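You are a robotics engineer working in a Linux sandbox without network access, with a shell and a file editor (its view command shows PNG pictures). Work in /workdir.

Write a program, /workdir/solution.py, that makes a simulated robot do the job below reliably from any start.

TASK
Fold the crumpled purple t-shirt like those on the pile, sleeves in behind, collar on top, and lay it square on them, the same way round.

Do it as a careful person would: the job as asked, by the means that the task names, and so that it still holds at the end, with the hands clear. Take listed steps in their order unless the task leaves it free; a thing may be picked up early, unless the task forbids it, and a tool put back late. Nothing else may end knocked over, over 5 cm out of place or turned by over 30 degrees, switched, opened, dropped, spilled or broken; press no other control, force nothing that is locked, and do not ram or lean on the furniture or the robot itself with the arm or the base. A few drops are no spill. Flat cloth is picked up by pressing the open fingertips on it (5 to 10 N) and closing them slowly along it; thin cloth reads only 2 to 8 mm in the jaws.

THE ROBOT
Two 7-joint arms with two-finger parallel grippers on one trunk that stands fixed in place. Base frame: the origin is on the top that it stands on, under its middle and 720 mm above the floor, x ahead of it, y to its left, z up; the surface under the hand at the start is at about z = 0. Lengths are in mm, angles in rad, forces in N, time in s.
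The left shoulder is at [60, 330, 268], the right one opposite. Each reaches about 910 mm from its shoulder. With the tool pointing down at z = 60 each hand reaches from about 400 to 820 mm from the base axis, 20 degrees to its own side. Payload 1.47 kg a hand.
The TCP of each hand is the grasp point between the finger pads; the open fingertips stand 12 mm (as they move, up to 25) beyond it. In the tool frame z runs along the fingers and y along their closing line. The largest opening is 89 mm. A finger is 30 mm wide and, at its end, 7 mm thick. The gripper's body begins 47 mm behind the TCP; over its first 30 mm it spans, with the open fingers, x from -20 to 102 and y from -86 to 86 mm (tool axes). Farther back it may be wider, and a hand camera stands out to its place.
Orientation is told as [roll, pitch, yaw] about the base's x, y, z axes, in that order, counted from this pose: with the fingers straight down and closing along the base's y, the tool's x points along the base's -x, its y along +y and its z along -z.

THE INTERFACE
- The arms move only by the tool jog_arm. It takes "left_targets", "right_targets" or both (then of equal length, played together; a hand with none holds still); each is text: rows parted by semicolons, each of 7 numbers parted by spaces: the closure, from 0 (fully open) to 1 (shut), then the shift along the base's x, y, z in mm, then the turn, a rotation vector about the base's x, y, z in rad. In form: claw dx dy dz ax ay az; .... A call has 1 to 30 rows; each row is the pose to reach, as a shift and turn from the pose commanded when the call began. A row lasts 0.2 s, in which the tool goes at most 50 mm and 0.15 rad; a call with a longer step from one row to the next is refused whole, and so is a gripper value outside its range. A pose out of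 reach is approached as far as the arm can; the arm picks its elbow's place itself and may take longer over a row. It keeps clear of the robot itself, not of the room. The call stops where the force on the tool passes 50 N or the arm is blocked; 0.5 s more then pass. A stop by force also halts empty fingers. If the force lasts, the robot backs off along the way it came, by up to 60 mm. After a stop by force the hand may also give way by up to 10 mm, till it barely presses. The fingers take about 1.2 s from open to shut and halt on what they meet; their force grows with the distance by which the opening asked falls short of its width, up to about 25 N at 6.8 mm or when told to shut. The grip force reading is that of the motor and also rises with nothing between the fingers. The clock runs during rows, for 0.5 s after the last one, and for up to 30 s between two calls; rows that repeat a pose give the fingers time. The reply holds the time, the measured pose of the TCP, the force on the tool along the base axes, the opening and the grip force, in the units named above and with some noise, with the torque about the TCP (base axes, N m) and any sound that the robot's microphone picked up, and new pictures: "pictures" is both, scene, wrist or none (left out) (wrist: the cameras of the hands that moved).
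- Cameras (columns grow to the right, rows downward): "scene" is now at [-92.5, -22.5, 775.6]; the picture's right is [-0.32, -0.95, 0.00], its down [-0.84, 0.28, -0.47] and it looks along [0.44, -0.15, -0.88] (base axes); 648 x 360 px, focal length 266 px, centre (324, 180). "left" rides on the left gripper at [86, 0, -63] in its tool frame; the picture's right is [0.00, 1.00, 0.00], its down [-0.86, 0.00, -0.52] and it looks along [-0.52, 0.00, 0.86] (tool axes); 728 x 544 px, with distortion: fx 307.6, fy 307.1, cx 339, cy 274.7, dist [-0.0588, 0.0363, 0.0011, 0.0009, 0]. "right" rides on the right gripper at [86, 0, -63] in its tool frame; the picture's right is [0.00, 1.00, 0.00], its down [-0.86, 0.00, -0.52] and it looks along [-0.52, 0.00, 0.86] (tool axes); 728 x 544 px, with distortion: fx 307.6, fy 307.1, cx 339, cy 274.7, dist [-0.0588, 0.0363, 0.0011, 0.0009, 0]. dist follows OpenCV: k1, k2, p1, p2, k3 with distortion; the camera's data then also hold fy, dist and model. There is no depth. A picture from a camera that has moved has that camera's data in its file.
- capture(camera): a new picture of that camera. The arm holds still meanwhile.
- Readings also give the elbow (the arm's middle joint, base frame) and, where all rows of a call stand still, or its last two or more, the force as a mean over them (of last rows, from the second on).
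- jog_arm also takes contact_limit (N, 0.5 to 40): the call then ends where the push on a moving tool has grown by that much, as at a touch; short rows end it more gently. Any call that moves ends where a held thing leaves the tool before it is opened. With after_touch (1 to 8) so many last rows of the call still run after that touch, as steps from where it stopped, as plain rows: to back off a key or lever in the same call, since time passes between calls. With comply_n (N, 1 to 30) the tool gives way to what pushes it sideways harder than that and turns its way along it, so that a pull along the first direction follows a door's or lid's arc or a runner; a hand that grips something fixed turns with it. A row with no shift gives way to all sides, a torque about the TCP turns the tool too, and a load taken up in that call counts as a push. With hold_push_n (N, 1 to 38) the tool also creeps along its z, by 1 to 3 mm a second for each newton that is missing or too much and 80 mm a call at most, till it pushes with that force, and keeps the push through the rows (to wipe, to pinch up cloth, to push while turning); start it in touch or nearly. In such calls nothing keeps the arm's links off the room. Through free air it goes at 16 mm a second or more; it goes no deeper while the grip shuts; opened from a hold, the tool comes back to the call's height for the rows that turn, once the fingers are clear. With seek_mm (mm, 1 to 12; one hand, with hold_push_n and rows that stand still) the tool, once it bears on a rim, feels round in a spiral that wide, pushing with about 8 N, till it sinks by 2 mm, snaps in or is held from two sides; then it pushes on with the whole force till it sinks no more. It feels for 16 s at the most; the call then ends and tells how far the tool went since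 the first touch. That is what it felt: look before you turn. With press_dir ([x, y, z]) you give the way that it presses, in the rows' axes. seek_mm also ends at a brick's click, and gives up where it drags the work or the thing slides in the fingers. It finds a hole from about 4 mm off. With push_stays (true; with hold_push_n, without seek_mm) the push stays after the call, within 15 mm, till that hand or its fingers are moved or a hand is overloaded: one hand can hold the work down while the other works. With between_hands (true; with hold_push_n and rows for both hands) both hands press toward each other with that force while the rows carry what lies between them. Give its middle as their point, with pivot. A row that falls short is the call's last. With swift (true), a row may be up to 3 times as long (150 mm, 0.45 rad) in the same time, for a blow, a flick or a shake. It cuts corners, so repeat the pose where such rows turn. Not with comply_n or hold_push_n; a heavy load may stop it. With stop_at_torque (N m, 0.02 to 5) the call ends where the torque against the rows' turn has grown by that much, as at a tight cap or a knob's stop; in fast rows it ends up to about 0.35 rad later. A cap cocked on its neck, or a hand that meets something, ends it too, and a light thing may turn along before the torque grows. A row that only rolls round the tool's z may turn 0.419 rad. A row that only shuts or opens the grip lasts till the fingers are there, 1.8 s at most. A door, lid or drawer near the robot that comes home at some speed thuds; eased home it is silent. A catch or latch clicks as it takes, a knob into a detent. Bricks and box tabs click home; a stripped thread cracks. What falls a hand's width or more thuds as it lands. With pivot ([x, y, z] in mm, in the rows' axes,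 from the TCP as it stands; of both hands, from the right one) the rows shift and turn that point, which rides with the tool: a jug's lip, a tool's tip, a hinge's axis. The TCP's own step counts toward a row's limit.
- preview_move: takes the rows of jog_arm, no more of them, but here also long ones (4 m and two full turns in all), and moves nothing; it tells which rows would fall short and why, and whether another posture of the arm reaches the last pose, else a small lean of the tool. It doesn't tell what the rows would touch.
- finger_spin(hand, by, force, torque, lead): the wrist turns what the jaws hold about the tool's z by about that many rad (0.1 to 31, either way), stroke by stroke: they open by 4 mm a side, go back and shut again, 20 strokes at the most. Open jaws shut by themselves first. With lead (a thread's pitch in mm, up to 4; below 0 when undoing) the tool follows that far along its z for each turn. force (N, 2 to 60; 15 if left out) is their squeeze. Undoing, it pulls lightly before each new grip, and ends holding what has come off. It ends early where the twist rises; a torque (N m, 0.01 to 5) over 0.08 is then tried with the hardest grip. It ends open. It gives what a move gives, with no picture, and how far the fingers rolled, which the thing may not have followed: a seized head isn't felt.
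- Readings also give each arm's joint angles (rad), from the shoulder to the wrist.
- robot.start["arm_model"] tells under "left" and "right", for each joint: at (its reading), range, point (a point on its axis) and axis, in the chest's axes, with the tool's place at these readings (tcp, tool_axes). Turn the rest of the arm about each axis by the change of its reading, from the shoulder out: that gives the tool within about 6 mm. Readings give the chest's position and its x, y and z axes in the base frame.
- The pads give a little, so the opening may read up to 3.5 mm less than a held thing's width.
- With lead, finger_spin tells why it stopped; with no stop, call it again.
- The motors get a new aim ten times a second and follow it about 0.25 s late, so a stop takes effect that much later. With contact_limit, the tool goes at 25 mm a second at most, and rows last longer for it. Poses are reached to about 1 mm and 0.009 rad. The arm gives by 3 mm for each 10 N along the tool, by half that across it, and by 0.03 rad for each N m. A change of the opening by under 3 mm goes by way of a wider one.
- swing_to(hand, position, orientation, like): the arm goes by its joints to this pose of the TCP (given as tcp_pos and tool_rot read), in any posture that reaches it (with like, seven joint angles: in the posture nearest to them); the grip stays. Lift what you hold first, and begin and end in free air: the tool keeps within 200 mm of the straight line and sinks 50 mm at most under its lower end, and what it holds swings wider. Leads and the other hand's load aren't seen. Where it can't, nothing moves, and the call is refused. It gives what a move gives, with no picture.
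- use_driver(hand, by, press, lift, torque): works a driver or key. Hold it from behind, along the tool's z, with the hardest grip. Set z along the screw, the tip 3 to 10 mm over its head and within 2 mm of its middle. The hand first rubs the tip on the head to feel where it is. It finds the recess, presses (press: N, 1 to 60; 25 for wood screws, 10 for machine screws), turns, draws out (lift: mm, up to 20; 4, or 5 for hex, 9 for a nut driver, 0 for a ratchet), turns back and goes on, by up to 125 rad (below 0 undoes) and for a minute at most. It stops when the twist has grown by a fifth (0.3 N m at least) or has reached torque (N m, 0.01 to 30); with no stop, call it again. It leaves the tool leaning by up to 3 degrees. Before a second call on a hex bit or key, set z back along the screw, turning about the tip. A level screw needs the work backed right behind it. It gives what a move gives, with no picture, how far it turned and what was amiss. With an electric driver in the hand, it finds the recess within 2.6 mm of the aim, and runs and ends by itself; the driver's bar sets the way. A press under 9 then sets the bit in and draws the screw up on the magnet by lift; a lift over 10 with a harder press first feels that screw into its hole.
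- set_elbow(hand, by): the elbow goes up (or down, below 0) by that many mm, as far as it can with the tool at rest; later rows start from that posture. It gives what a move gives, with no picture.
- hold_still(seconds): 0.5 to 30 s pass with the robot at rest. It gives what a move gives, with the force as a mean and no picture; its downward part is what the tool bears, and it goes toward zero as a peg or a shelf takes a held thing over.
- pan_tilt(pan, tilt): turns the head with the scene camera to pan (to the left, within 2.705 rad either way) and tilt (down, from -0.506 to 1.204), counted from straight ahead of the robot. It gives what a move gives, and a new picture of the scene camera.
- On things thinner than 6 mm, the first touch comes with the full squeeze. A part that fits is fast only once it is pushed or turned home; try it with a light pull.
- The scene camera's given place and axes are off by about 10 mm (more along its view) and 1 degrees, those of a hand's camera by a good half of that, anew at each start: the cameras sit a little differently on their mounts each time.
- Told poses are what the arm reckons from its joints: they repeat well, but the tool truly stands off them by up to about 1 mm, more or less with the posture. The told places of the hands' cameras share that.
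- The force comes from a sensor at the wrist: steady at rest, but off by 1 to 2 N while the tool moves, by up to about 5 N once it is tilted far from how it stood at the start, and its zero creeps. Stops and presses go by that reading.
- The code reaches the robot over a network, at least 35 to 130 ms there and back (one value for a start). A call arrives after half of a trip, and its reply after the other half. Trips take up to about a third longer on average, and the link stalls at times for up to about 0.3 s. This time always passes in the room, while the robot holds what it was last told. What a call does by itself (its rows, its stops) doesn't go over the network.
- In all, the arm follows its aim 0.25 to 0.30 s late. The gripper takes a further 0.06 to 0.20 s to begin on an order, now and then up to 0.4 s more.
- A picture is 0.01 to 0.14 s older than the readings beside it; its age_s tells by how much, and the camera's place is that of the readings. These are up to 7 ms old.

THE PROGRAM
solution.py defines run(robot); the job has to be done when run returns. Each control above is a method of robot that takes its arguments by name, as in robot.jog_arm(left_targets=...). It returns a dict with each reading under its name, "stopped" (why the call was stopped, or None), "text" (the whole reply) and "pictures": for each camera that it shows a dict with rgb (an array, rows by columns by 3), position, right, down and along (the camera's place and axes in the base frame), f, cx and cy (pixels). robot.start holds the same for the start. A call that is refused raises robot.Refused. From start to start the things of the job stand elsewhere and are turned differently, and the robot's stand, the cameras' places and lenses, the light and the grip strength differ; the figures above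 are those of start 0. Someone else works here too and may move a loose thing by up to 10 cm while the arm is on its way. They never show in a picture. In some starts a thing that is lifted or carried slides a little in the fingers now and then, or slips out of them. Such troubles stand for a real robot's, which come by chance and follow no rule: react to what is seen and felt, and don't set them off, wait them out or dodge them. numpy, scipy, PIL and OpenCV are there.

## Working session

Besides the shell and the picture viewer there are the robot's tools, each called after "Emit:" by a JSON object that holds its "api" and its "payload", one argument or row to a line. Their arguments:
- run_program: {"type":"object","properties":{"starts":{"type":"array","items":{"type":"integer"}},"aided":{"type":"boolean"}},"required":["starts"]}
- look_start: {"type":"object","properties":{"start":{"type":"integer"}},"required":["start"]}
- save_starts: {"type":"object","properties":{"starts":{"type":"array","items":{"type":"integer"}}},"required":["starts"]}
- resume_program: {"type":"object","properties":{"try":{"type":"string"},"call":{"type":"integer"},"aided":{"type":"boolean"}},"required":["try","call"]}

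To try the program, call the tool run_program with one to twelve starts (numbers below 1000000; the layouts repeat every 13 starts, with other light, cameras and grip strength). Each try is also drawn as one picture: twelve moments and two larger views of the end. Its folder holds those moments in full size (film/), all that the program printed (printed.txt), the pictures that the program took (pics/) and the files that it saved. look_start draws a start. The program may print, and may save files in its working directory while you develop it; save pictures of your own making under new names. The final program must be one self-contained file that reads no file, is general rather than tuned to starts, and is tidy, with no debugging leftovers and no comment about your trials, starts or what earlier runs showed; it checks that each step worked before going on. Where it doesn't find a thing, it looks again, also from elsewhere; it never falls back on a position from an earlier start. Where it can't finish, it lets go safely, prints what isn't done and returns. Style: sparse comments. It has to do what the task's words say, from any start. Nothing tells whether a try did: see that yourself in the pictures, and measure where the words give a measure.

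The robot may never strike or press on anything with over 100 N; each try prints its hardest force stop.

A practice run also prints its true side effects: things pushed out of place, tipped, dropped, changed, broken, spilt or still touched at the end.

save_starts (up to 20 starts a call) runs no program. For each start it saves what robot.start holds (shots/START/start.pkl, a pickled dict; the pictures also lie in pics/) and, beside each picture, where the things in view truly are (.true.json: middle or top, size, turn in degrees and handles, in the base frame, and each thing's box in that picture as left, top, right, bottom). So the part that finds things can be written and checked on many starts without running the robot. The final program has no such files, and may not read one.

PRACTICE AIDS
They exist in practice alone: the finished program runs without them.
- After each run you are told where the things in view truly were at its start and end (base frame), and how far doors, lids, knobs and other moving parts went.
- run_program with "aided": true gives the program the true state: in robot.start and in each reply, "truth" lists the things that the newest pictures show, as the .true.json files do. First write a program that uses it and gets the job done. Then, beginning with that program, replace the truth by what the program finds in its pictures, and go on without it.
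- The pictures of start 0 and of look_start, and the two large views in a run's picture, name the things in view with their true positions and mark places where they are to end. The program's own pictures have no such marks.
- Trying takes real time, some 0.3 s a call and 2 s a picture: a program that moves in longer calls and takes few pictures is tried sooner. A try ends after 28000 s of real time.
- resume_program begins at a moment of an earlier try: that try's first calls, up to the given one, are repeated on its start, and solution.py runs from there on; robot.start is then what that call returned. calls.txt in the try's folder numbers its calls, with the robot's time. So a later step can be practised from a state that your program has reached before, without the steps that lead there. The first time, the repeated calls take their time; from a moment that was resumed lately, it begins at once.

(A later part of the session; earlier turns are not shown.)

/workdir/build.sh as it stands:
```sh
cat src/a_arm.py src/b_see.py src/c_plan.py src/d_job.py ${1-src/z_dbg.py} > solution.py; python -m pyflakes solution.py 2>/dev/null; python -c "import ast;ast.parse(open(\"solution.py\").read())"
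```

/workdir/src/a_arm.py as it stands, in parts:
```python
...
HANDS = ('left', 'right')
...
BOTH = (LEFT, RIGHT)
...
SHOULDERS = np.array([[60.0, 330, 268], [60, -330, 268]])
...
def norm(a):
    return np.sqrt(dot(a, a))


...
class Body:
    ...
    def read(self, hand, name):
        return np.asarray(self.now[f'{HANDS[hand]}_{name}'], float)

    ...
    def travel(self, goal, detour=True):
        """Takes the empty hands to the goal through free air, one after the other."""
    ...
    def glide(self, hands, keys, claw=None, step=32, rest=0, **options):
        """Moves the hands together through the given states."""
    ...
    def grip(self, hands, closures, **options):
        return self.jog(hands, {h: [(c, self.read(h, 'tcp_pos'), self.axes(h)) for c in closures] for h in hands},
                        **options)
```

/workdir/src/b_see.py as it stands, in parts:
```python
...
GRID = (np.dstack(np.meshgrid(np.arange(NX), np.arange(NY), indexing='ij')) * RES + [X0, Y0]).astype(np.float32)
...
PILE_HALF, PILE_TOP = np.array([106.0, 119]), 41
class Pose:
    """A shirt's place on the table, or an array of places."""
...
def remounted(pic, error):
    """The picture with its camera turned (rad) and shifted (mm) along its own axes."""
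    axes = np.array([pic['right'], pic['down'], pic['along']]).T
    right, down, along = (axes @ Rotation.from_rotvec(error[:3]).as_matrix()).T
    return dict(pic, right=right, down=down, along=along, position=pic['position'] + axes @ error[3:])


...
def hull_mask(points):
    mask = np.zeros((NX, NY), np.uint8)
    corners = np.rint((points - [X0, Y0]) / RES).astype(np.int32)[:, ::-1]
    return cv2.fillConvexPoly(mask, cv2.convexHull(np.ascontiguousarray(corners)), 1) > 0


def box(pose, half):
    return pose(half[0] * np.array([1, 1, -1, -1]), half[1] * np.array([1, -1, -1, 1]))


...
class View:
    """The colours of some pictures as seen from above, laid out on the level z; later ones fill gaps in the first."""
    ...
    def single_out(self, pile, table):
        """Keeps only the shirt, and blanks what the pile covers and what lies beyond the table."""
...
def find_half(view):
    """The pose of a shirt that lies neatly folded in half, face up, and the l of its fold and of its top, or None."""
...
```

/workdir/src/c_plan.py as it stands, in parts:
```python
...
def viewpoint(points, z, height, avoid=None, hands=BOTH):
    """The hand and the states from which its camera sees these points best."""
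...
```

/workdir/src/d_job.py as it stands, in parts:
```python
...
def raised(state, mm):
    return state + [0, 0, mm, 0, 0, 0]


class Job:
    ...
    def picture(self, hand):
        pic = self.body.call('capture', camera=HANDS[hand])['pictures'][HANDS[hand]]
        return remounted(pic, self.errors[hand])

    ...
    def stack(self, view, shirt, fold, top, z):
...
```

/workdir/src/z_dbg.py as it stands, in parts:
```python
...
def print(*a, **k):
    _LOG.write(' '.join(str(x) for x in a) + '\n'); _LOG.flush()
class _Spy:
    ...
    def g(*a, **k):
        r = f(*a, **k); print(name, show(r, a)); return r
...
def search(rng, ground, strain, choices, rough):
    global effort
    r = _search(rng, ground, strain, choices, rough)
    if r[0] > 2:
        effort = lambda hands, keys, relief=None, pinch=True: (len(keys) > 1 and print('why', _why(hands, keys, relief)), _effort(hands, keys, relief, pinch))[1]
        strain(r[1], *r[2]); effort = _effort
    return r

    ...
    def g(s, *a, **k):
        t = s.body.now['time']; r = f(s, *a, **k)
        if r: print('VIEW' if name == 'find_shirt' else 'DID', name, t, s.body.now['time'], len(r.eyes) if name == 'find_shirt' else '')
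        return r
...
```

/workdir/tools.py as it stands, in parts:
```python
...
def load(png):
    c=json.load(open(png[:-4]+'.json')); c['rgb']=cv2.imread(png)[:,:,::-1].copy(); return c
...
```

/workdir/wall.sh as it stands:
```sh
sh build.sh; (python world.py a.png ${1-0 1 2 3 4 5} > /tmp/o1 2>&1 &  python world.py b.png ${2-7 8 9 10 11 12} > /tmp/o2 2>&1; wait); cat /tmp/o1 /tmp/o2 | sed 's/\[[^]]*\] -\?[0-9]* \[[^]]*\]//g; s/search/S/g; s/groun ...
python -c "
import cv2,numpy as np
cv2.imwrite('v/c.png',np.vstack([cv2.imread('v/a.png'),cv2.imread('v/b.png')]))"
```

View /workdir/v/a.png

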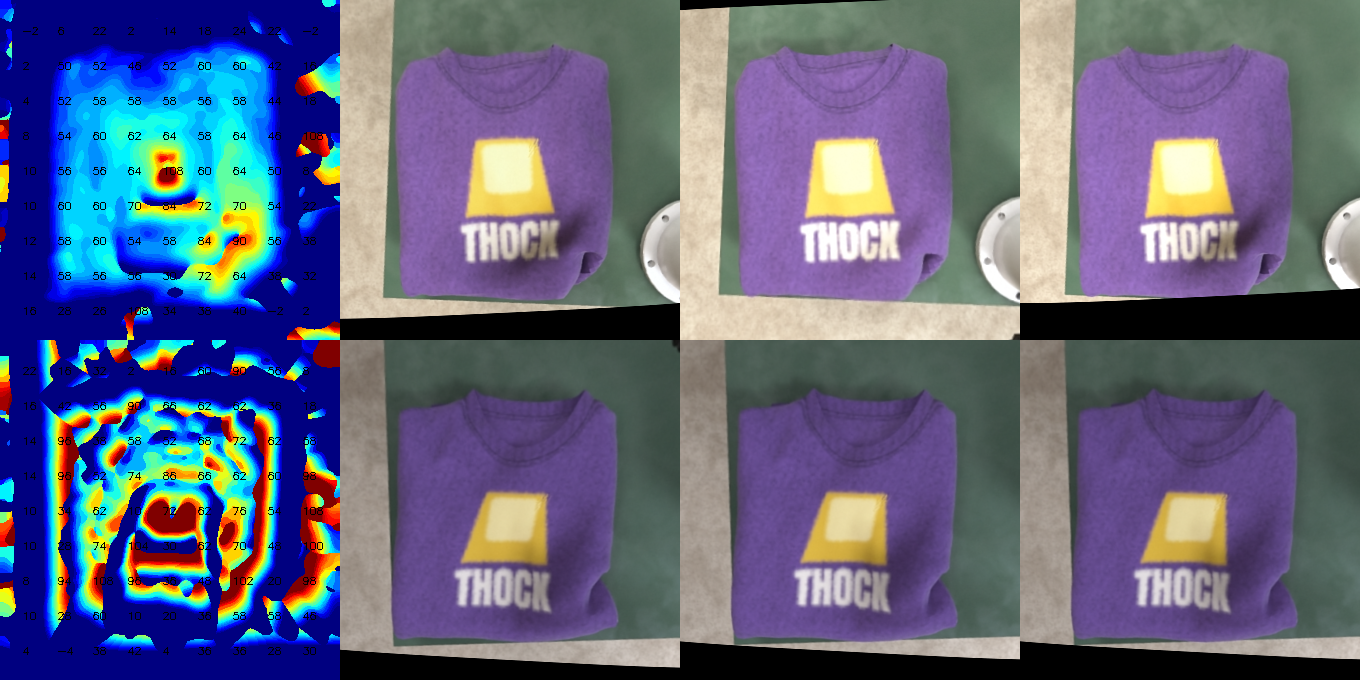

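```bash
cd /workdir; for k in 1 2 5 8 9 12; do echo "== $k"; python - <<E
import re
L=open('runs/016_start$k/log.txt').read().split('\n'); t=None
for l in L:
    if l.startswith('   truth {'): t=eval(l[9:])
    if l.startswith(('VIEW','inspect')): print(l[:30], 'top',t['top_z'],'open',t['lies_open'], [c[2] for c in t['own_corners']],t['neck'][2],[c[2] for c in t['corners']])
    if l.startswith('DID'): print('   ',l)
E
done; tail -32 runs/016_start1/log.txt | cut -c1-260; tail -22 runs/016_start1/calls.txt | cut -c1-150
```

```text
== 1
VIEW find_shirt 43.6 48.7 1 top 70.0 open 0.2 [1.0, 2.0, 1.0, 1.0] 2.0 [13.0, 2.0, 13.0, 4.0]
    DID trail 48.7 77.3 
VIEW find_shirt 77.3 83.0 1 top 54.0 open 0.34 [2.0, 2.0, 7.0, -8.0] 2.0 [2.0, 2.0, -6.0, 2.0]
    DID spread 83.0 116.8 
VIEW find_shirt 116.8 123.4 1 top 29.0 open 0.65 [12.0, 2.0, 14.0, 6.0] 6.0 [5.0, 8.0, 10.0, 12.0]
    DID flatten 123.4 155.3 
VIEW find_shirt 155.3 168.8 2 top 43.0 open 0.77 [12.0, 19.0, -13.0, 35.0] 2.0 [11.0, 13.0, -13.0, 10.0]
    DID fold_half 168.8 197.3 
VIEW find_shirt 197.3 203.3 1 top 30.0 open 0.52 [1.0, 2.0, 1.0, 4.0] 2.0 [15.0, 17.0, 4.0, 2.0]
    DID fold_sides 203.3 241.0 
inspect [-111.43 -134.04] [116 top 85.0 open 0.29 [43.0, 56.0, 57.0, 42.0] 43.0 [63.0, 53.0, 50.0, 63.0]
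== 2
VIEW find_shirt 46.5 51.1 1 top 70.0 open 0.21 [1.0, 2.0, 1.0, 1.0] 2.0 [13.0, 2.0, 13.0, 4.0]
    DID trail 51.1 85.5 
VIEW find_shirt 85.5 90.6 1 top 39.0 open 0.38 [2.0, 2.0, 11.0, 2.0] 2.0 [27.0, 11.0, 6.0, 4.0]
    DID spread 90.6 131.2 
VIEW find_shirt 131.2 138.7 1 top 26.0 open 0.71 [9.0, 2.0, 15.0, 3.0] 6.0 [6.0, 11.0, 9.0, 4.0]
    DID flatten 138.7 179.6 
VIEW find_shirt 179.6 195.8 2 top 34.0 open 0.9 [19.0, 17.0, 17.0, 31.0] 3.0 [13.0, 7.0, 2.0, 12.0]
    DID fold_half 195.8 226.2 
VIEW find_shirt 226.2 234.0 1 top 32.0 open 0.48 [2.0, 1.0, 19.0, 29.0] 2.0 [4.0, 3.0, 18.0, 19.0]
    DID fold_sides 234.0 293.2 
inspect [-120.01 -133.78] [104 top 94.0 open 0.29 [50.0, 43.0, 42.0, 54.0] 46.0 [51.0, 45.0, 54.0, 56.0]
== 5
VIEW find_shirt 44.9 50.9 1 top 70.0 open 0.21 [1.0, 2.0, 1.0, 1.0] 2.0 [13.0, 2.0, 13.0, 4.0]
    DID trail 50.9 84.1 
VIEW find_shirt 84.1 90.1 1 top 39.0 open 0.39 [2.0, 4.0, 1.0, 5.0] 2.0 [5.0, 12.0, 7.0, 6.0]
    DID spread 90.1 122.4 
VIEW find_shirt 122.4 131.4 2 top 33.0 open 0.73 [2.0, 20.0, 8.0, 1.0] 2.0 [8.0, 2.0, 5.0, 17.0]
    DID flatten 131.4 167.7 
VIEW find_shirt 167.7 184.2 3 top 28.0 open 0.87 [20.0, -49.0, 18.0, 1.0] 2.0 [9.0, 7.0, 20.0, -39.0]
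    DID fold_half 184.2 217.3 
VIEW find_shirt 217.3 224.8 1 top 29.0 open 0.52 [2.0, 5.0, 1.0, 1.0] 2.0 [5.0, 14.0, 13.0, 19.0]
    DID spread 224.8 258.5 
VIEW find_shirt 258.5 267.3 2 top 35.0 open 0.71 [9.0, 10.0, 14.0, 13.0] 6.0 [10.0, 19.0, 7.0, 15.0]
    DID flatten 267.3 303.6 
VIEW find_shirt 303.6 320.4 3 top 35.0 open 0.84 [-14.0, -68.0, 2.0, 8.0] 3.0 [-56.0, 18.0, 7.0, -20.0]
    DID fold_half 320.4 350.7 
VIEW find_shirt 350.7 358.4 1 top 30.0 open 0.51 [2.0, 11.0, 1.0, 1.0] 5.0 [11.0, 2.0, 18.0, 14.0]
    DID fold_sides 358.4 396.1 
inspect [-108.75 -148.39] [113 top 84.0 open 0.28 [43.0, 43.0, 53.0, 42.0] 45.0 [58.0, 52.0, 65.0, 66.0]
== 8
VIEW find_shirt 39.4 45.5 1 top 70.0 open 0.2 [1.0, 2.0, 1.0, 1.0] 2.0 [13.0, 2.0, 13.0, 4.0]
    DID trail 45.5 83.5 
VIEW find_shirt 83.5 88.4 1 top 44.0 open 0.38 [3.0, 2.0, 1.0, 14.0] 2.0 [19.0, 18.0, 24.0, 3.0]
    DID spread 88.4 122.5 
VIEW find_shirt 122.5 129.6 1 top 62.0 open 0.65 [2.0, 16.0, 5.0, -73.0] 2.0 [5.0, 2.0, -8.0, 8.0]
    DID flatten 129.6 166.6 
VIEW find_shirt 166.6 177.5 2 top 50.0 open 0.85 [2.0, 24.0, 1.0, 1.0] 2.0 [7.0, 4.0, 12.0, 15.0]
    DID fold_half 177.5 211.0 
VIEW find_shirt 211.0 219.7 1 top 37.0 open 0.51 [2.0, 2.0, 1.0, 1.0] 2.0 [6.0, 8.0, 7.0, 9.0]
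    DID spread 219.7 255.3 
VIEW find_shirt 255.3 262.2 1 top 61.0 open 0.61 [2.0, 3.0, 1.0, -65.0] 7.0 [6.0, 11.0, -10.0, 10.0]
    DID flatten 262.2 296.4 
VIEW find_shirt 296.4 306.3 2 top 62.0 open 0.85 [3.0, 52.0, 4.0, 14.0] 2.0 [4.0, 3.0, 0.0, 50.0]
    DID fold_half 306.3 332.9 
VIEW find_shirt 332.9 340.9 1 top 31.0 open 0.5 [2.0, 2.0, 1.0, 1.0] 2.0 [5.0, 4.0, 14.0, 3.0]
    DID fold_sides 340.9 380.3 
inspect [-114.59 -136.76] [111 top 87.0 open 0.3 [44.0, 43.0, 42.0, 57.0] 43.0 [62.0, 46.0, 55.0, 52.0]
== 9
VIEW find_shirt 44.6 48.6 1 top 70.0 open 0.21 [1.0, 2.0, 1.0, 1.0] 2.0 [13.0, 2.0, 13.0, 4.0]
    DID trail 48.6 79.8 
VIEW find_shirt 79.8 84.8 1 top 42.0 open 0.45 [2.0, 2.0, 12.0, 1.0] 2.0 [14.0, 3.0, 3.0, 13.0]
    DID flatten 116.8 152.4 
VIEW find_shirt 152.4 166.7 2 top 29.0 open 0.91 [5.0, 12.0, 2.0, 3.0] 3.0 [2.0, 1.0, 3.0, 5.0]
    DID fold_half 166.7 196.8 
VIEW find_shirt 196.8 205.1 1 top 32.0 open 0.51 [14.0, 2.0, 1.0, 1.0] 2.0 [9.0, 3.0, 24.0, 23.0]
    DID spread 205.1 237.3 
VIEW find_shirt 237.3 247.3 2 top 42.0 open 0.77 [2.0, 13.0, 1.0, 8.0] 2.0 [7.0, -3.0, 12.0, 8.0]
    DID fold_half 247.3 275.2 
VIEW find_shirt 275.2 283.6 1 top 28.0 open 0.51 [9.0, 2.0, 1.0, 1.0] 2.0 [5.0, 18.0, 10.0, 12.0]
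    DID fold_sides 283.6 351.5 
inspect [-119.19 -134.41] [115 top 87.0 open 0.3 [43.0, 48.0, 42.0, 57.0] 43.0 [53.0, 54.0, 52.0, 57.0]
== 12
VIEW find_shirt 42.7 49.0 1 top 70.0 open 0.21 [1.0, 2.0, 1.0, 1.0] 2.0 [4.0, 13.0, 2.0, 13.0]
    DID trail 49.0 91.9 
VIEW find_shirt 91.9 101.2 1 top 50.0 open 0.41 [5.0, 14.0, 1.0, 1.0] 8.0 [23.0, 13.0, 11.0, 14.0]
    DID spread 101.2 134.4 
VIEW find_shirt 134.4 140.5 1 top 32.0 open 0.6 [22.0, 9.0, 3.0, 1.0] 2.0 [8.0, 14.0, 8.0, 8.0]
    DID flatten 140.5 178.3 
VIEW find_shirt 178.3 194.3 3 top 29.0 open 0.88 [16.0, 4.0, 19.0, 26.0] 2.0 [1.0, 13.0, 7.0, 6.0]
    DID fold_half 194.3 230.9 
VIEW find_shirt 230.9 238.3 1 top 31.0 open 0.51 [2.0, 3.0, 1.0, 1.0] 2.0 [16.0, 14.0, 17.0, 23.0]
    DID spread 238.3 269.5 
VIEW find_shirt 269.5 277.8 2 top 34.0 open 0.69 [9.0, 8.0, 11.0, 10.0] 12.0 [10.0, 10.0, 9.0, 7.0]
    DID flatten 277.8 317.2 
VIEW find_shirt 317.2 331.4 3 top 41.0 open 0.88 [19.0, 20.0, 33.0, 3.0] 2.0 [14.0, 3.0, 4.0, 25.0]
    DID fold_half 331.4 366.6 
VIEW find_shirt 366.6 374.0 1 top 26.0 open 0.52 [2.0, 10.0, -1.0, 1.0] 2.0 [5.0, 18.0, 19.0, 21.0]
    DID fold_sides 374.0 426.8 
inspect [-111.65 -141.6 ] [111 top 85.0 open 0.29 [43.0, 45.0, 42.0, 56.0] 48.0 [51.0, 43.0, 63.0, 58.0]
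#94 swing_to real 1 t=206.5 L [381.9, 255.9, 287.8] g31.3 F[0.4, 0.1, 0.4] q3=0.01 q7=0.29 R [399.3, -299.6, 389.9] g30.8 F[-0.1, -0.4, 0.0] q3=0.01 q7=0.21 
#95 swing_to real 1 t=207.9 L [381.9, 256.0, 287.8] g31.3 F[0.3, 0.2, 0.5] q3=0.01 q7=0.29 R [339.3, -429.6, 355.1] g30.8 F[0.0, -0.1, 0.0] q3=-0.01 q7=-0.34 
   >> taken
   truth {'own_corners': [[564.0, -8.0, 1.0], [475.0, -321.0, 2.0], [405.0, -342.0, 1.0], [513.0, 103.0, 4.0]], 'neck': [559.0, -156.0, 2.0], 'lies_open': 0.52, 'top_z': 30.0, 'corners': [[295.0, -292.0, 15.0], [472.0, -342.0, 17.0], [513.0, 103.0, 4.0], [408.
   truth pile [449.0, 256.0, 31.0] -179.0
   truth pile [452.0, 259.0, 10.0] 179.0
side [18.24 27.62 16.95 10.99 10.99  0.06 18.   27.15 17.59 11.02 10.99  0.64]
#97 swing_to real 1 t=209.6 L [405.8, 33.9, 240.7] g31.3 F[0.4, 0.0, 0.3] q3=0.02 q7=0.73 R [340.1, -429.9, 354.9] g30.8 F[-0.2, -0.1, -0.2] q3=-0.01 q7=-0.33 
#98 swing_to real 1 t=211.7 L [278.8, -206.1, 194.3] g31.3 F[0.5, 0.0, 0.0] q3=0.02 q7=1.11 R [340.0, -429.8, 354.8] g30.8 F[0.0, -0.2, 0.0] q3=-0.01 q7=-0.33 
#99 swing_to real 1 t=213.0 L [278.9, -206.0, 194.4] g31.3 F[0.3, 0.3, 0.2] q3=0.02 q7=1.11 R [445.9, -372.9, 274.3] g30.8 F[0.0, -0.4, -0.7] q3=0.00 q7=0.00 
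#100 swing_to real 1 t=215.0 L [278.5, -206.3, 194.4] g31.3 F[0.6, 0.1, 0.2] q3=0.02 q7=1.11 R [536.2, -274.3, 196.2] g30.8 F[0.2, -0.1, 0.0] q3=0.00 q7=0.31 
   >> taken
   truth {'own_corners': [[564.0, -8.0, 1.0], [475.0, -321.0, 2.0], [405.0, -342.0, 1.0], [513.0, 103.0, 4.0]], 'neck': [559.0, -156.0, 2.0], 'lies_open': 0.52, 'top_z': 30.0, 'corners': [[295.0, -292.0, 15.0], [472.0, -342.0, 17.0], [513.0, 103.0, 4.0], [408.
#102 jog_arm real 8 t=218.0 L [309.7, -217.0, 30.1] g53.2 F[0.4, 0.6, 0.6] q3=-0.02 q7=1.15 R [503.2, -265.8, 28.4] g53.2 F[0.1, 0.0, 1.5] q3=0.02 q7=0.29 
#103 jog_arm real 70 t=225.4 L [311.4, -219.3, 29.7] g8.0 F[0.9, 0.6, 6.1] q3=-0.02 q7=1.16 R [504.7, -265.0, 30.3] g7.1 F[1.0, 0.3, 5.3] q3=0.02 q7=0.30 
#104 jog_arm real 54 t=232.0 L [405.9, 371.5, 461.0] g7.7 F[0.5, -0.4, 0.1] q3=-0.71 q7=-1.47 R [397.0, 166.6, 459.7] g6.8 F[0.0, 0.6, -0.7] q3=0.38 q7=2.53 
#105 jog_arm real 6 t=232.8 L [405.8, 371.4, 461.0] g7.7 F[0.5, -0.2, 0.1] q3=-0.71 q7=-1.47 R [397.2, 166.4, 459.7] g6.8 F[-0.2, 0.6, -0.8] q3=0.38 q7=2.53 
#106 jog_arm real 47 t=238.0 L [363.3, 370.3, 81.9] g7.7 F[1.1, 0.2, 0.4] q3=-1.01 q7=-1.66 R [360.4, 172.2, 82.3] g6.8 F[0.1, -0.1, 0.2] q3=0.30 q7=2.62 
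#107 jog_arm real 12 t=239.4 L [363.4, 370.3, 81.8] g30.8 F[0.6, 0.1, 0.3] q3=-1.02 q7=-1.67 R [360.0, 172.4, 82.1] g30.8 F[-0.1, 0.0, -0.1] q3=0.30 q7=2.62 
#108 jog_arm real 11 t=241.0 L [363.3, 370.4, 194.1] g30.8 F[0.8, 0.0, 0.1] q3=-0.75 q7=-1.54 R [360.5, 172.5, 194.5] g30.8 F[0.1, 0.1, 0.0] q3=0.33 q7=2.60 
DID fold_sides 203.3 241.0 
#109 swing_to real 1 t=243.2 L [363.4, 370.2, 194.0] g30.8 F[0.6, 0.0, 0.1] q3=-0.75 q7=-1.54 R [472.5, -65.2, 247.7] g30.8 F[-0.1, 0.0, -0.1] q3=0.18 q7=1.52 
#110 swing_to real 1 t=245.8 L [363.3, 370.4, 194.0] g30.8 F[0.2, 0.1, 0.4] q3=-0.75 q7=-1.54 R [452.1, -284.8, 301.1] g30.8 F[0.0, 0.0, -0.3] q3=0.00 q7=0.58 
#111 swing_to real 2 t=247.6 L [363.3, 370.3, 194.0] g30.8 F[0.3, 0.2, 0.1] q3=-0.75 q7=-1.54 R [339.9, -429.9, 354.8] g30.8 F[0.3, -0.2, 0.0] q3=-0.01 q7=-0.34 
#112 swing_to real 2 t=250.4 L [382.8, 255.8, 288.8] g30.8 F[0.5, 0.2, 0.1] q3=0.02 q7=0.28 R [340.4, -429.6, 354.7] g30.8 F[0.1, 0.0, 0.1] q3=-0.01 q7=-0.34 
   >> taken
   truth {'own_corners': [[467.0, 165.0, 43.0], [407.0, 184.0, 56.0], [461.0, 210.0, 57.0], [435.0, 261.0, 42.0]], 'neck': [462.0, 140.0, 43.0], 'lies_open': 0.29, 'top_z': 85.0, 'corners': [[350.0, 384.0, 63.0], [334.0, 156.0, 53.0], [553.0, 150.0, 50.0], [54
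   truth pile [449.0, 256.0, 31.0] -179.0
   truth pile [452.0, 259.0, 10.0] 179.0
inspect [-111.43 -134.04] [116.61 128.58] [(array([ -5.41, -15.95]), np.float64(0.0983548895517985))]
#114 swing_to real 2 t=252.1 L [340.2, 430.5, 355.3] g30.8 F[0.5, 0.0, 0.1] q3=-0.02 q7=-0.34 R [340.4, -429.4, 354.7] g30.8 F[0.1, 0.0, -0.1] q3=-0.01 q7=-0.34 
cpu 10.819642149
93 205.0 s swing_to
94 206.5 s swing_to
95 207.9 s swing_to
96 208.0 s capture
97 209.6 s swing_to
98 211.7 s swing_to
99 213.0 s swing_to
100 215.0 s swing_to
101 215.1 s capture
102 218.0 s jog_arm
103 225.4 s jog_arm
104 232.0 s jog_arm
105 232.8 s jog_arm
106 238.0 s jog_arm
107 239.4 s jog_arm
108 241.0 s jog_arm
109 243.2 s swing_to
110 245.8 s swing_to
111 247.6 s swing_to
112 250.4 s swing_to
113 250.5 s capture
114 252.1 s swing_to
```

```bash
cd /workdir; mkdir -p ex; cat > ex/common.py <<'E'

def setup(robot, src):
    import re
    job = Job(robot)
    T = open(f'/workdir/runs/{src}/log.txt').read()
    m = re.search(r'mount_errors \[\[(.*?)\]\n \[(.*?)\]\]', T)
    job.errors = np.array([[float(x) for x in g.split()] for g in m.groups()]) / [57, 57, 57, 1, 1, 1]
    t = [t for t in robot.start['truth'] if t['name'].startswith('folded') and t['centre'][2] > 20]
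    t = (t[0]['centre'], t[0]['yaw']) if t else [(eval(a), float(b)) for a, b in re.findall(r'   truth pile (\[.*\]) (.*)', T) if eval(a)[2] > 20][0]
    job.pile = Pose(t[0][:2], np.radians(t[1] + 90))
    k = int(src.split('start')[1]) % 13
    job.table = hull_mask(np.load(f'/workdir/v/table{0 if k == 6 else k}.npy'))
    job.things = np.any([norm(GRID - at) < r for at, r in zip((*SHOULDERS[:, :2], 0), (64, 64, 52))], 0)
    print('mount_errors', job.errors * [57, 57, 57, 1, 1, 1])
    return job

def stereo(job, label):
    hand, state = viewpoint(box(job.pile, PILE_HALF), PILE_TOP, 300)
    job.body.travel(state)
    ns = []
    for d in ((0, 0), (-60, 50), (-60, -50)):
        s = state.copy(); s[hand, :2] += d
        if d != (0, 0): job.body.glide((hand,), [s], step=45)
        job.picture(hand)
    top = [t['top_z'] for t in SPY.truth if t['name'] == 'purple t-shirt']
    print('STEREO', label, top)
E
cat > ex/e1.py <<'E'

def _run(robot):
    job = setup(robot, '016_start1')
    h = HANDS.index(list(robot.start['pictures'])[0])
    view = View([remounted(robot.start['pictures'][HANDS[h]], job.errors[h])], 6).single_out(job.pile, job.table)
    shirt, fold, top = find_half(view)
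    job.stack(view, shirt, fold, top, 0)
    spots = job.body.state()
    stereo(job, 'base')
    body = job.body
    spots[:, :2] -= job.pile.s * 8
    body.travel(spots)
    body.grip(BOTH, [0.93])
    low = spots.copy(); low[:, 2] = PILE_TOP + 10
    body.glide(BOTH, [raised(low, 50), low], step=20, rest=2)
    body.glide(BOTH, [spots], step=40)
    stereo(job, 'pat')
    body.travel(spots)
    low[:, :2] -= job.pile.s * 35; low[:, 2] = PILE_TOP + 20
    out = low.copy(); out[:, :2] += job.pile.s * 75
    body.glide(BOTH, [raised(low, 50), low, out, raised(out, 120)], step=15)
    stereo(job, 'stroke')
E
cat > ex.sh <<'E'
cat src/a_arm.py src/b_see.py src/c_plan.py src/d_job.py src/z_dbg.py ex/common.py ex/$1.py > solution.py; python -c "import ast;ast.parse(open(\"solution.py\").read())"
E
sh ex.sh e1
```

```text
(no output)
```

Emit:
{"api": "resume_program", "payload": {
  "try": "016_start1",
  "call": 96,
  "aided": true
}}

```text
start 1: the program ran to its end; ended at 208 s after 0 calls; force stops 0; side effects: none; picture: runs/017_start1/film.png
truly, at the start (base frame, mm): purple t-shirt middle [394.0, -85.0, 24.0], its own corners (two of the hem, then the upper outer ends) [[364.0, -22.0, 1.0], [374.0, -46.0, 2.0], [359.0, -129.0, 1.0], [477.0, 18.0, 1.0]], the middle of its top edge [454.0, -115.0, 2.0], 20% lying open; folded purple t-shirt middle [449.0, 256.0, 31.0], turned -179.0 degrees; folded purple t-shirt middle [452.0, 259.0, 10.0], turned 179.0 degrees
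truly, at the end (base frame, mm): purple t-shirt middle [435.0, -141.0, 8.0], its own corners (two of the hem, then the upper outer ends) [[564.0, -8.0, 1.0], [475.0, -321.0, 2.0], [405.0, -342.0, 1.0], [513.0, 103.0, 4.0]], the middle of its top edge [559.0, -156.0, 2.0], 52% lying open; folded purple t-shirt middle [449.0, 256.0, 31.0], turned -179.0 degrees; folded purple t-shirt middle [452.0, 259.0, 10.0], turned 179.0 degrees
```

```bash
cd /workdir; cat runs/017_start1/log.txt | cut -c1-250; ls runs/017_start1/pics | tail -5; tail -3 runs/017_start1/calls.txt
```

```text
mount_errors [[  0.24  -0.08   0.08  -1.47  -2.23  -5.11]
 [  0.24   0.07  -0.21   1.42   1.19 -11.87]]
half -257.5531902935313 -6.820043522333 2.386245719152555 -168.2123429754868 114.13591400108793 -258.4906389555745 123.41567956643071
Traceback (most recent call last):
  File "solution.py", line 1279, in run
    try: _run(SPY)
         ~~~~^^^^^
  File "solution.py", line 1350, in _run
    shirt, fold, top = find_half(view)
    ^^^^^^^^^^^^^^^^
TypeError: cannot unpack non-iterable NoneType object

cpu 0.74856233
124_left.json
124_left.png
94 206.5 s swing_to
95 207.9 s swing_to
96 208.0 s capture
```

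```bash
cd /workdir; grep -n capture runs/016_start1/calls.txt | tail -5; ls runs/016_start1/pics | grep png | tail -6
cat >> ex/common.py <<'E'

def old_view(job, src, name):
    import json
    f = f'/workdir/runs/{src}/pics/{name}'
    c = json.load(open(f + '.json')); c['rgb'] = cv2.imread(f + '.png')[:, :, ::-1].copy()
    return View([remounted(c, job.errors[int('right' in name)])], 6).single_out(job.pile, job.table)
E
```

```text
81:81 175.6 s capture
92:92 203.3 s capture
96:96 208.0 s capture
101:101 215.1 s capture
113:113 250.5 s capture
100_right.png
105_left.png
118_right.png
123_left.png
128_left.png
143_left.png
```

```bash
cd /workdir; python - <<'E'
s=open('ex/e1.py').read()
a=s.index("    h = HANDS"); b=s.index("    shirt, fold")
s=s[:a]+"    view = old_view(job, '016_start1', '118_right')\n"+s[b:]
open('ex/e1.py','w').write(s)
E
sh ex.sh e1
```

```text
(no output)
```

Emit:
{"api": "resume_program", "payload": {
  "try": "016_start1",
  "call": 96,
  "aided": true
}}

```text
start 1: the program ran to its end; ended at 306 s after 51 calls; force stops 0; side effects: none; picture: runs/018_start1/film.png
truly, at the start (base frame, mm): purple t-shirt middle [394.0, -85.0, 24.0], its own corners (two of the hem, then the upper outer ends) [[364.0, -22.0, 1.0], [374.0, -46.0, 2.0], [359.0, -129.0, 1.0], [477.0, 18.0, 1.0]], the middle of its top edge [454.0, -115.0, 2.0], 20% lying open; folded purple t-shirt middle [449.0, 256.0, 31.0], turned -179.0 degrees; folded purple t-shirt middle [452.0, 259.0, 10.0], turned 179.0 degrees
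truly, at the end (base frame, mm): purple t-shirt middle [443.0, 266.0, 54.0], its own corners (two of the hem, then the upper outer ends) [[467.0, 168.0, 43.0], [409.0, 181.0, 55.0], [464.0, 208.0, 53.0], [431.0, 257.0, 42.0]], the middle of its top edge [464.0, 140.0, 43.0], 30% lying open; folded purple t-shirt middle [449.0, 256.0, 31.0], turned -179.0 degrees; folded purple t-shirt middle [452.0, 259.0, 10.0], turned 179.0 degrees
```

```bash
cd /workdir; grep -v "^#\|truth" runs/018_start1/log.txt | cut -c1-250; ls runs/018_start1/pics | grep png | tail -12 | tr '\n' ' '
```

```text
mount_errors [[  0.24  -0.08   0.08  -1.47  -2.23  -5.11]
 [  0.24   0.07  -0.21   1.42   1.19 -11.87]]
half -257.7737156439994 2.581390914535798 1.3708190824423525 -169.01241417477786 190.99238560186197 -255.97333954973422 224.0189057567906
side [18.25 26.76 20.37 10.98 10.99  0.03 18.27 26.4  18.8  11.02 10.99  0.64]
   >> taken
   >> taken
   >> taken
   >> taken
STEREO base [88.0]
   >> taken
   >> taken
   >> taken
STEREO pat [88.0]
   >> taken
   >> taken
   >> taken
STEREO stroke [88.0]
cpu 1.15756051
125_left.png 130_left.png 144_left.png 146_left.png 149_left.png 162_left.png 164_left.png 166_left.png 178_left.png 180_left.png 182_left.png 
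```

```bash
cd /workdir; python hmap.py v/a.png 018:1:144,146,149 018:1:162,164,166 018:1:178,180,182; grep "^#" runs/018_start1/log.txt | sed -n '5,16p;22,32p;36,46p' | cut -c1-200
```

```text
#6 jog_arm real 10 t=218.1 L [309.3, -217.1, 28.8] g53.2 F[0.5, 0.4, 0.7] q3=-0.01 q7=1.16 R [502.9, -266.0, 29.7] g52.9 F[0.1, 0.0, 0.5] q3=0.02 q7=0.30 
#7 jog_arm real 70 t=225.9 L [311.2, -219.0, 29.5] g6.8 F[1.0, 0.1, 5.6] q3=-0.01 q7=1.16 R [503.8, -265.4, 30.2] g6.5 F[0.7, 0.0, 5.2] q3=0.02 q7=0.30 
#8 jog_arm real 54 t=232.5 L [401.0, 369.5, 460.9] g6.8 F[0.3, 0.1, 0.0] q3=-0.69 q7=-1.43 R [400.3, 165.5, 460.3] g6.0 F[0.0, 0.5, -0.9] q3=0.37 q7=2.49 
#9 jog_arm real 5 t=233.3 L [401.0, 369.3, 460.8] g6.8 F[0.4, 0.0, 0.0] q3=-0.69 q7=-1.43 R [400.4, 165.3, 460.3] g6.0 F[-0.1, 0.5, -0.8] q3=0.37 q7=2.49 
#10 jog_arm real 31 t=238.6 L [358.3, 367.9, 82.0] g6.8 F[1.0, 0.1, 0.5] q3=-0.98 q7=-1.61 R [363.2, 169.3, 81.9] g6.0 F[0.5, -0.2, 0.5] q3=0.30 q7=2.56 
#11 jog_arm real 11 t=239.9 L [358.5, 367.9, 82.1] g30.8 F[0.3, 0.3, 0.5] q3=-0.98 q7=-1.61 R [362.1, 169.6, 81.5] g31.3 F[0.0, 0.1, -0.1] q3=0.30 q7=2.56 
#12 jog_arm real 10 t=241.4 L [358.5, 368.1, 194.9] g30.8 F[0.7, 0.1, 0.2] q3=-0.72 q7=-1.49 R [361.5, 169.2, 194.4] g31.3 F[0.1, 0.0, -0.5] q3=0.33 q7=2.54 
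#13 swing_to real 2 t=243.3 L [358.8, 368.0, 194.5] g30.8 F[0.3, 0.2, 0.2] q3=-0.73 q7=-1.49 R [472.3, -67.1, 247.6] g31.3 F[-0.1, 0.0, -0.3] q3=0.17 q7=1.49 
#14 swing_to real 2 t=245.2 L [358.8, 368.0, 194.5] g30.8 F[0.4, 0.2, 0.4] q3=-0.73 q7=-1.49 R [451.3, -286.3, 301.2] g31.3 F[0.8, -0.1, 0.1] q3=-0.02 q7=0.57 
#15 swing_to real 1 t=247.0 L [358.7, 368.0, 194.5] g30.8 F[0.2, 0.1, 0.2] q3=-0.73 q7=-1.49 R [339.7, -430.2, 354.6] g31.3 F[0.3, -0.4, -0.3] q3=-0.01 q7=-0.33 
#16 swing_to real 2 t=249.8 L [381.7, 256.1, 257.9] g30.8 F[0.4, 0.1, 0.2] q3=0.01 q7=0.29 R [340.4, -429.9, 354.5] g31.3 F[0.1, 0.0, 0.1] q3=-0.01 q7=-0.33 
#18 jog_arm real 1 t=250.9 L [324.1, 305.4, 258.8] g30.8 F[0.2, 0.1, 0.2] q3=-0.07 q7=0.19 R [340.5, -429.7, 354.4] g31.3 F[0.3, 0.1, 0.0] q3=-0.01 q7=-0.33 
#26 jog_arm real 1 t=263.2 L [366.4, 368.6, 194.8] g5.3 F[0.3, 0.4, 0.0] q3=-0.03 q7=-1.91 R [369.1, 168.8, 194.4] g6.0 F[0.2, -0.1, 0.0] q3=0.02 q7=2.45 
#27 jog_arm real 7 t=265.6 L [366.6, 367.9, 76.3] g5.3 F[0.2, 0.1, 1.2] q3=-0.05 q7=-2.02 R [369.9, 169.5, 76.3] g6.0 F[-0.4, -0.2, 0.7] q3=0.03 q7=2.40 
#28 jog_arm real 9 t=267.6 L [366.4, 367.7, 194.2] g5.3 F[0.2, 0.0, 0.0] q3=-0.03 q7=-1.90 R [369.8, 169.7, 193.1] g6.0 F[0.3, -0.2, -0.2] q3=0.01 q7=2.46 
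#29 swing_to real 1 t=269.5 L [366.5, 367.5, 194.2] g5.3 F[0.4, -0.2, 0.1] q3=-0.03 q7=-1.90 R [476.7, -69.1, 246.7] g6.0 F[0.2, 0.0, -0.3] q3=-0.12 q7=1.49 
#30 swing_to real 1 t=271.3 L [366.4, 367.5, 194.2] g5.3 F[0.4, 0.1, 0.3] q3=-0.03 q7=-1.90 R [453.2, -287.9, 300.6] g6.0 F[0.1, 0.0, -0.4] q3=0.00 q7=0.56 
#31 swing_to real 1 t=273.1 L [366.4, 367.6, 194.2] g5.3 F[0.2, 0.0, 0.0] q3=-0.03 q7=-1.90 R [339.5, -429.7, 355.0] g6.0 F[0.0, -0.1, 0.0] q3=-0.01 q7=-0.33 
#32 swing_to real 2 t=276.4 L [382.2, 256.0, 258.2] g5.3 F[0.4, 0.3, -0.1] q3=0.01 q7=0.30 R [340.2, -429.0, 354.9] g6.0 F[0.3, 0.0, -0.1] q3=-0.01 q7=-0.33 
#34 jog_arm real 1 t=277.5 L [323.6, 305.7, 258.4] g5.3 F[0.8, -0.1, 0.1] q3=-0.07 q7=0.20 R [340.3, -429.2, 354.8] g6.0 F[-0.1, 0.0, -0.1] q3=-0.01 q7=-0.33 
#36 jog_arm real 1 t=278.8 L [322.1, 205.0, 258.0] g5.3 F[0.7, -0.3, 0.6] q3=0.17 q7=0.43 R [340.2, -429.4, 354.7] g6.0 F[0.1, 0.0, -0.1] q3=-0.01 q7=-0.33 
#38 swing_to real 2 t=282.3 L [366.4, 368.1, 195.0] g5.3 F[0.4, 0.0, 0.1] q3=-0.03 q7=-1.90 R [340.2, -429.4, 354.7] g6.0 F[0.1, 0.0, -0.2] q3=-0.01 q7=-0.33 
#39 swing_to real 2 t=284.3 L [366.5, 368.3, 195.1] g5.3 F[0.3, -0.2, -0.2] q3=-0.03 q7=-1.90 R [453.3, -286.7, 301.2] g6.0 F[-0.1, -0.1, 0.0] q3=0.01 q7=0.57 
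#43 swing_to real 1 t=296.1 L [326.4, 367.6, 205.3] g5.3 F[0.2, 0.0, -0.1] q3=-0.04 q7=-1.92 R [455.6, -61.7, 255.6] g6.0 F[0.0, 0.0, -0.1] q3=-0.15 q7=1.53 
#44 swing_to real 2 t=298.7 L [326.3, 367.8, 205.3] g5.3 F[0.4, 0.2, -0.1] q3=-0.04 q7=-1.92 R [444.9, -281.2, 305.7] g6.0 F[0.1, 0.0, -0.3] q3=0.01 q7=0.59 
#45 swing_to real 2 t=300.5 L [326.4, 367.6, 205.3] g5.3 F[0.5, 0.0, -0.2] q3=-0.04 q7=-1.92 R [340.2, -429.2, 354.8] g6.0 F[0.0, 0.0, -0.2] q3=-0.01 q7=-0.34 
#46 swing_to real 2 t=303.8 L [381.6, 255.9, 258.3] g5.3 F[0.5, -0.1, -0.1] q3=0.01 q7=0.30 R [340.1, -429.2, 354.8] g6.0 F[0.0, 0.0, -0.1] q3=-0.01 q7=-0.34 
#48 jog_arm real 1 t=304.9 L [323.9, 306.0, 258.7] g5.3 F[0.4, 0.4, 0.0] q3=-0.08 q7=0.19 R [340.1, -429.1, 354.8] g6.0 F[0.0, 0.0, 0.0] q3=-0.01 q7=-0.34 
#50 jog_arm real 1 t=306.2 L [322.1, 205.3, 258.0] g5.3 F[0.5, 0.2, -0.2] q3=0.18 q7=0.44 R [340.1, -429.2, 354.8] g6.0 F[-0.3, -0.1, -0.2] q3=-0.01 q7=-0.34 
```

View /workdir/v/a.png

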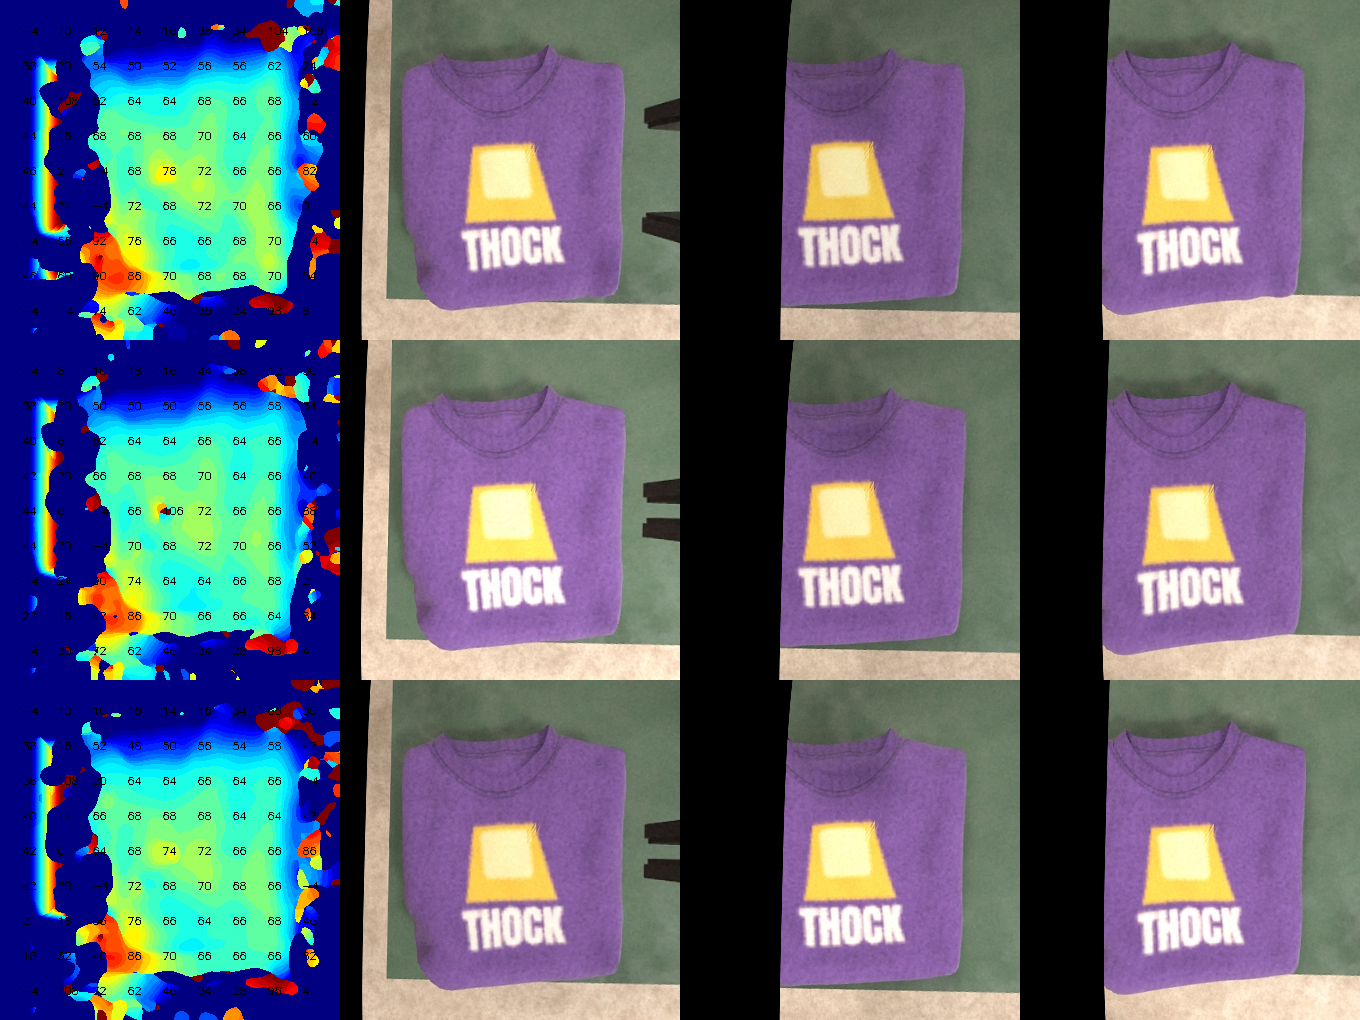

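```bash
cd /workdir; sh wall.sh "3" "10"; python - <<'E'
import numpy as np
for k in (0,1,2,3,4,5,7,8,9,10,11,12): print(k, np.load(f'/workdir/v/table{k}.npy').round().tolist())
E
```

```text
3 real 18 sim 292 S 4.98 g 0.24  | why 0:clash=0.7 0:strain0=3.4(q7 1.8) 1:strain0=1.7(q7 1.8) 2:strain0=0.8(q7 1.8) 6:strain0=0.9(q7 1.8) | S 2.92 g 0.22  | why 0:strain1=1.9(q7 -0.2) 3:strain1=0.6(q7 -0.2) 7:strain1=0.7(q7 -0.2) | S 1.38 g 0.19  | S 0.99 g 0.19  | trail | S 2.97 g 1.46  | why | spread | S 6.68 g 0.02  | why 0:strain1=1.1(q7 -0.0) 3:strain0=0.9(q7 2.8) 4:strain0=0.9(q7 2.8) | flatten | S 6.02 g 0.02  | why 0:strain0=1.8(q7 0.0) 0:strain1=0.6(q7 2.7) 3:strain0=0.7(q7 0.2) 4:strain0=0.7(q7 0.2) | flatten | S 17.83 g 0.03  | why 0:strain0=5.1(q7 -2.4) 0:strain1=0.8(q7 2.7) 1:strain0=2.6(q7 -3.0) 2:strain0=0.8(q7 2.7) 6:strain0=3.4(q7 | S 18.02 g 1.45  | why 1:strain0=2.4(q7 0.3) 2:strain0=10.1(q7 0.5) | S 3.51 g 1.46  | why 0:strain1=0.6(q7 1.8) 1:strain1=0.6(q7 1.7) 2:strain1=0.7(q7 1.7) | spread | S 3.71 g 0.05  | why 0:strain0=0.6(q7 -0.1) 3:strain0=0.7(q7 0.2) 4:strain0=0.7(q7 0.2) | flatten | S 18.23 g 0.08  | why 0:strain0=5.1(q7 -2.5) 0:strain1=3.3(q7 -0.4) 1:strain0=2.8(q7 -3.0) 2:strain0=0.7(q7 2.7) | S 8.93 g 0.19  | why 0:strain0=8.0(q7 1.1) 1:strain0=1.5(q7 1.1) | S 1.37 g 0.19  | trail | S 2.96 g 1.46  | why | spread | Not done: the shirt is not folded
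10 real 17 sim 298 S 2.25 g 0.05  | why 2:strain0=1.6(q7 -0.9) | S 1.13 g 0.06  | trail | S 4.14 g 2.99  | why | spread | S 4.74 g 0.02  | why | S 3.48 g 2.91  | why | spread | S 2.66 g 0.02  | why | S 0.90 g 0.10  | S 0.87 g 0.10  | trail | S 4.14 g 2.97  | why | spread | S 4.83 g 0.03  | why | S 3.50 g 2.93  | why | spread | S 0.83 g 0.13  | S 0.91 g 0.13  | trail | S 3.74 g 2.15  | why 3:strain1=0.6(q7 2.0) 4:strain1=0.6(q7 2.0) | spread | Not done: the shirt is not folded
0 [[-200.0, -390.0], [504.0, -390.0], [504.0, 422.0], [-200.0, 422.0]]
1 [[-200.0, -408.0], [632.0, -408.0], [632.0, 430.0], [-200.0, 430.0]]
2 [[-695.0, -300.0], [-105.0, -896.0], [861.0, 60.0], [271.0, 657.0]]
3 [[-760.0, 335.0], [80.0, -500.0], [660.0, 82.0], [-180.0, 918.0]]
4 [[-200.0, -392.0], [698.0, -392.0], [698.0, 424.0], [-200.0, 424.0]]
5 [[-153.0, -394.0], [686.0, -401.0], [695.0, 898.0], [-144.0, 904.0]]
7 [[-768.0, -232.0], [-178.0, -822.0], [868.0, 224.0], [278.0, 814.0]]
8 [[-767.0, 325.0], [208.0, -641.0], [812.0, -32.0], [-163.0, 935.0]]
9 [[-671.0, -285.0], [-90.0, -874.0], [923.0, 126.0], [342.0, 715.0]]
10 [[-780.0, 314.0], [82.0, -568.0], [665.0, 2.0], [-196.0, 883.0]]
11 [[-765.0, -242.0], [-181.0, -819.0], [851.0, 226.0], [267.0, 802.0]]
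12 [[-84.0, -458.0], [726.0, -458.0], [726.0, 898.0], [-84.0, 898.0]]
```

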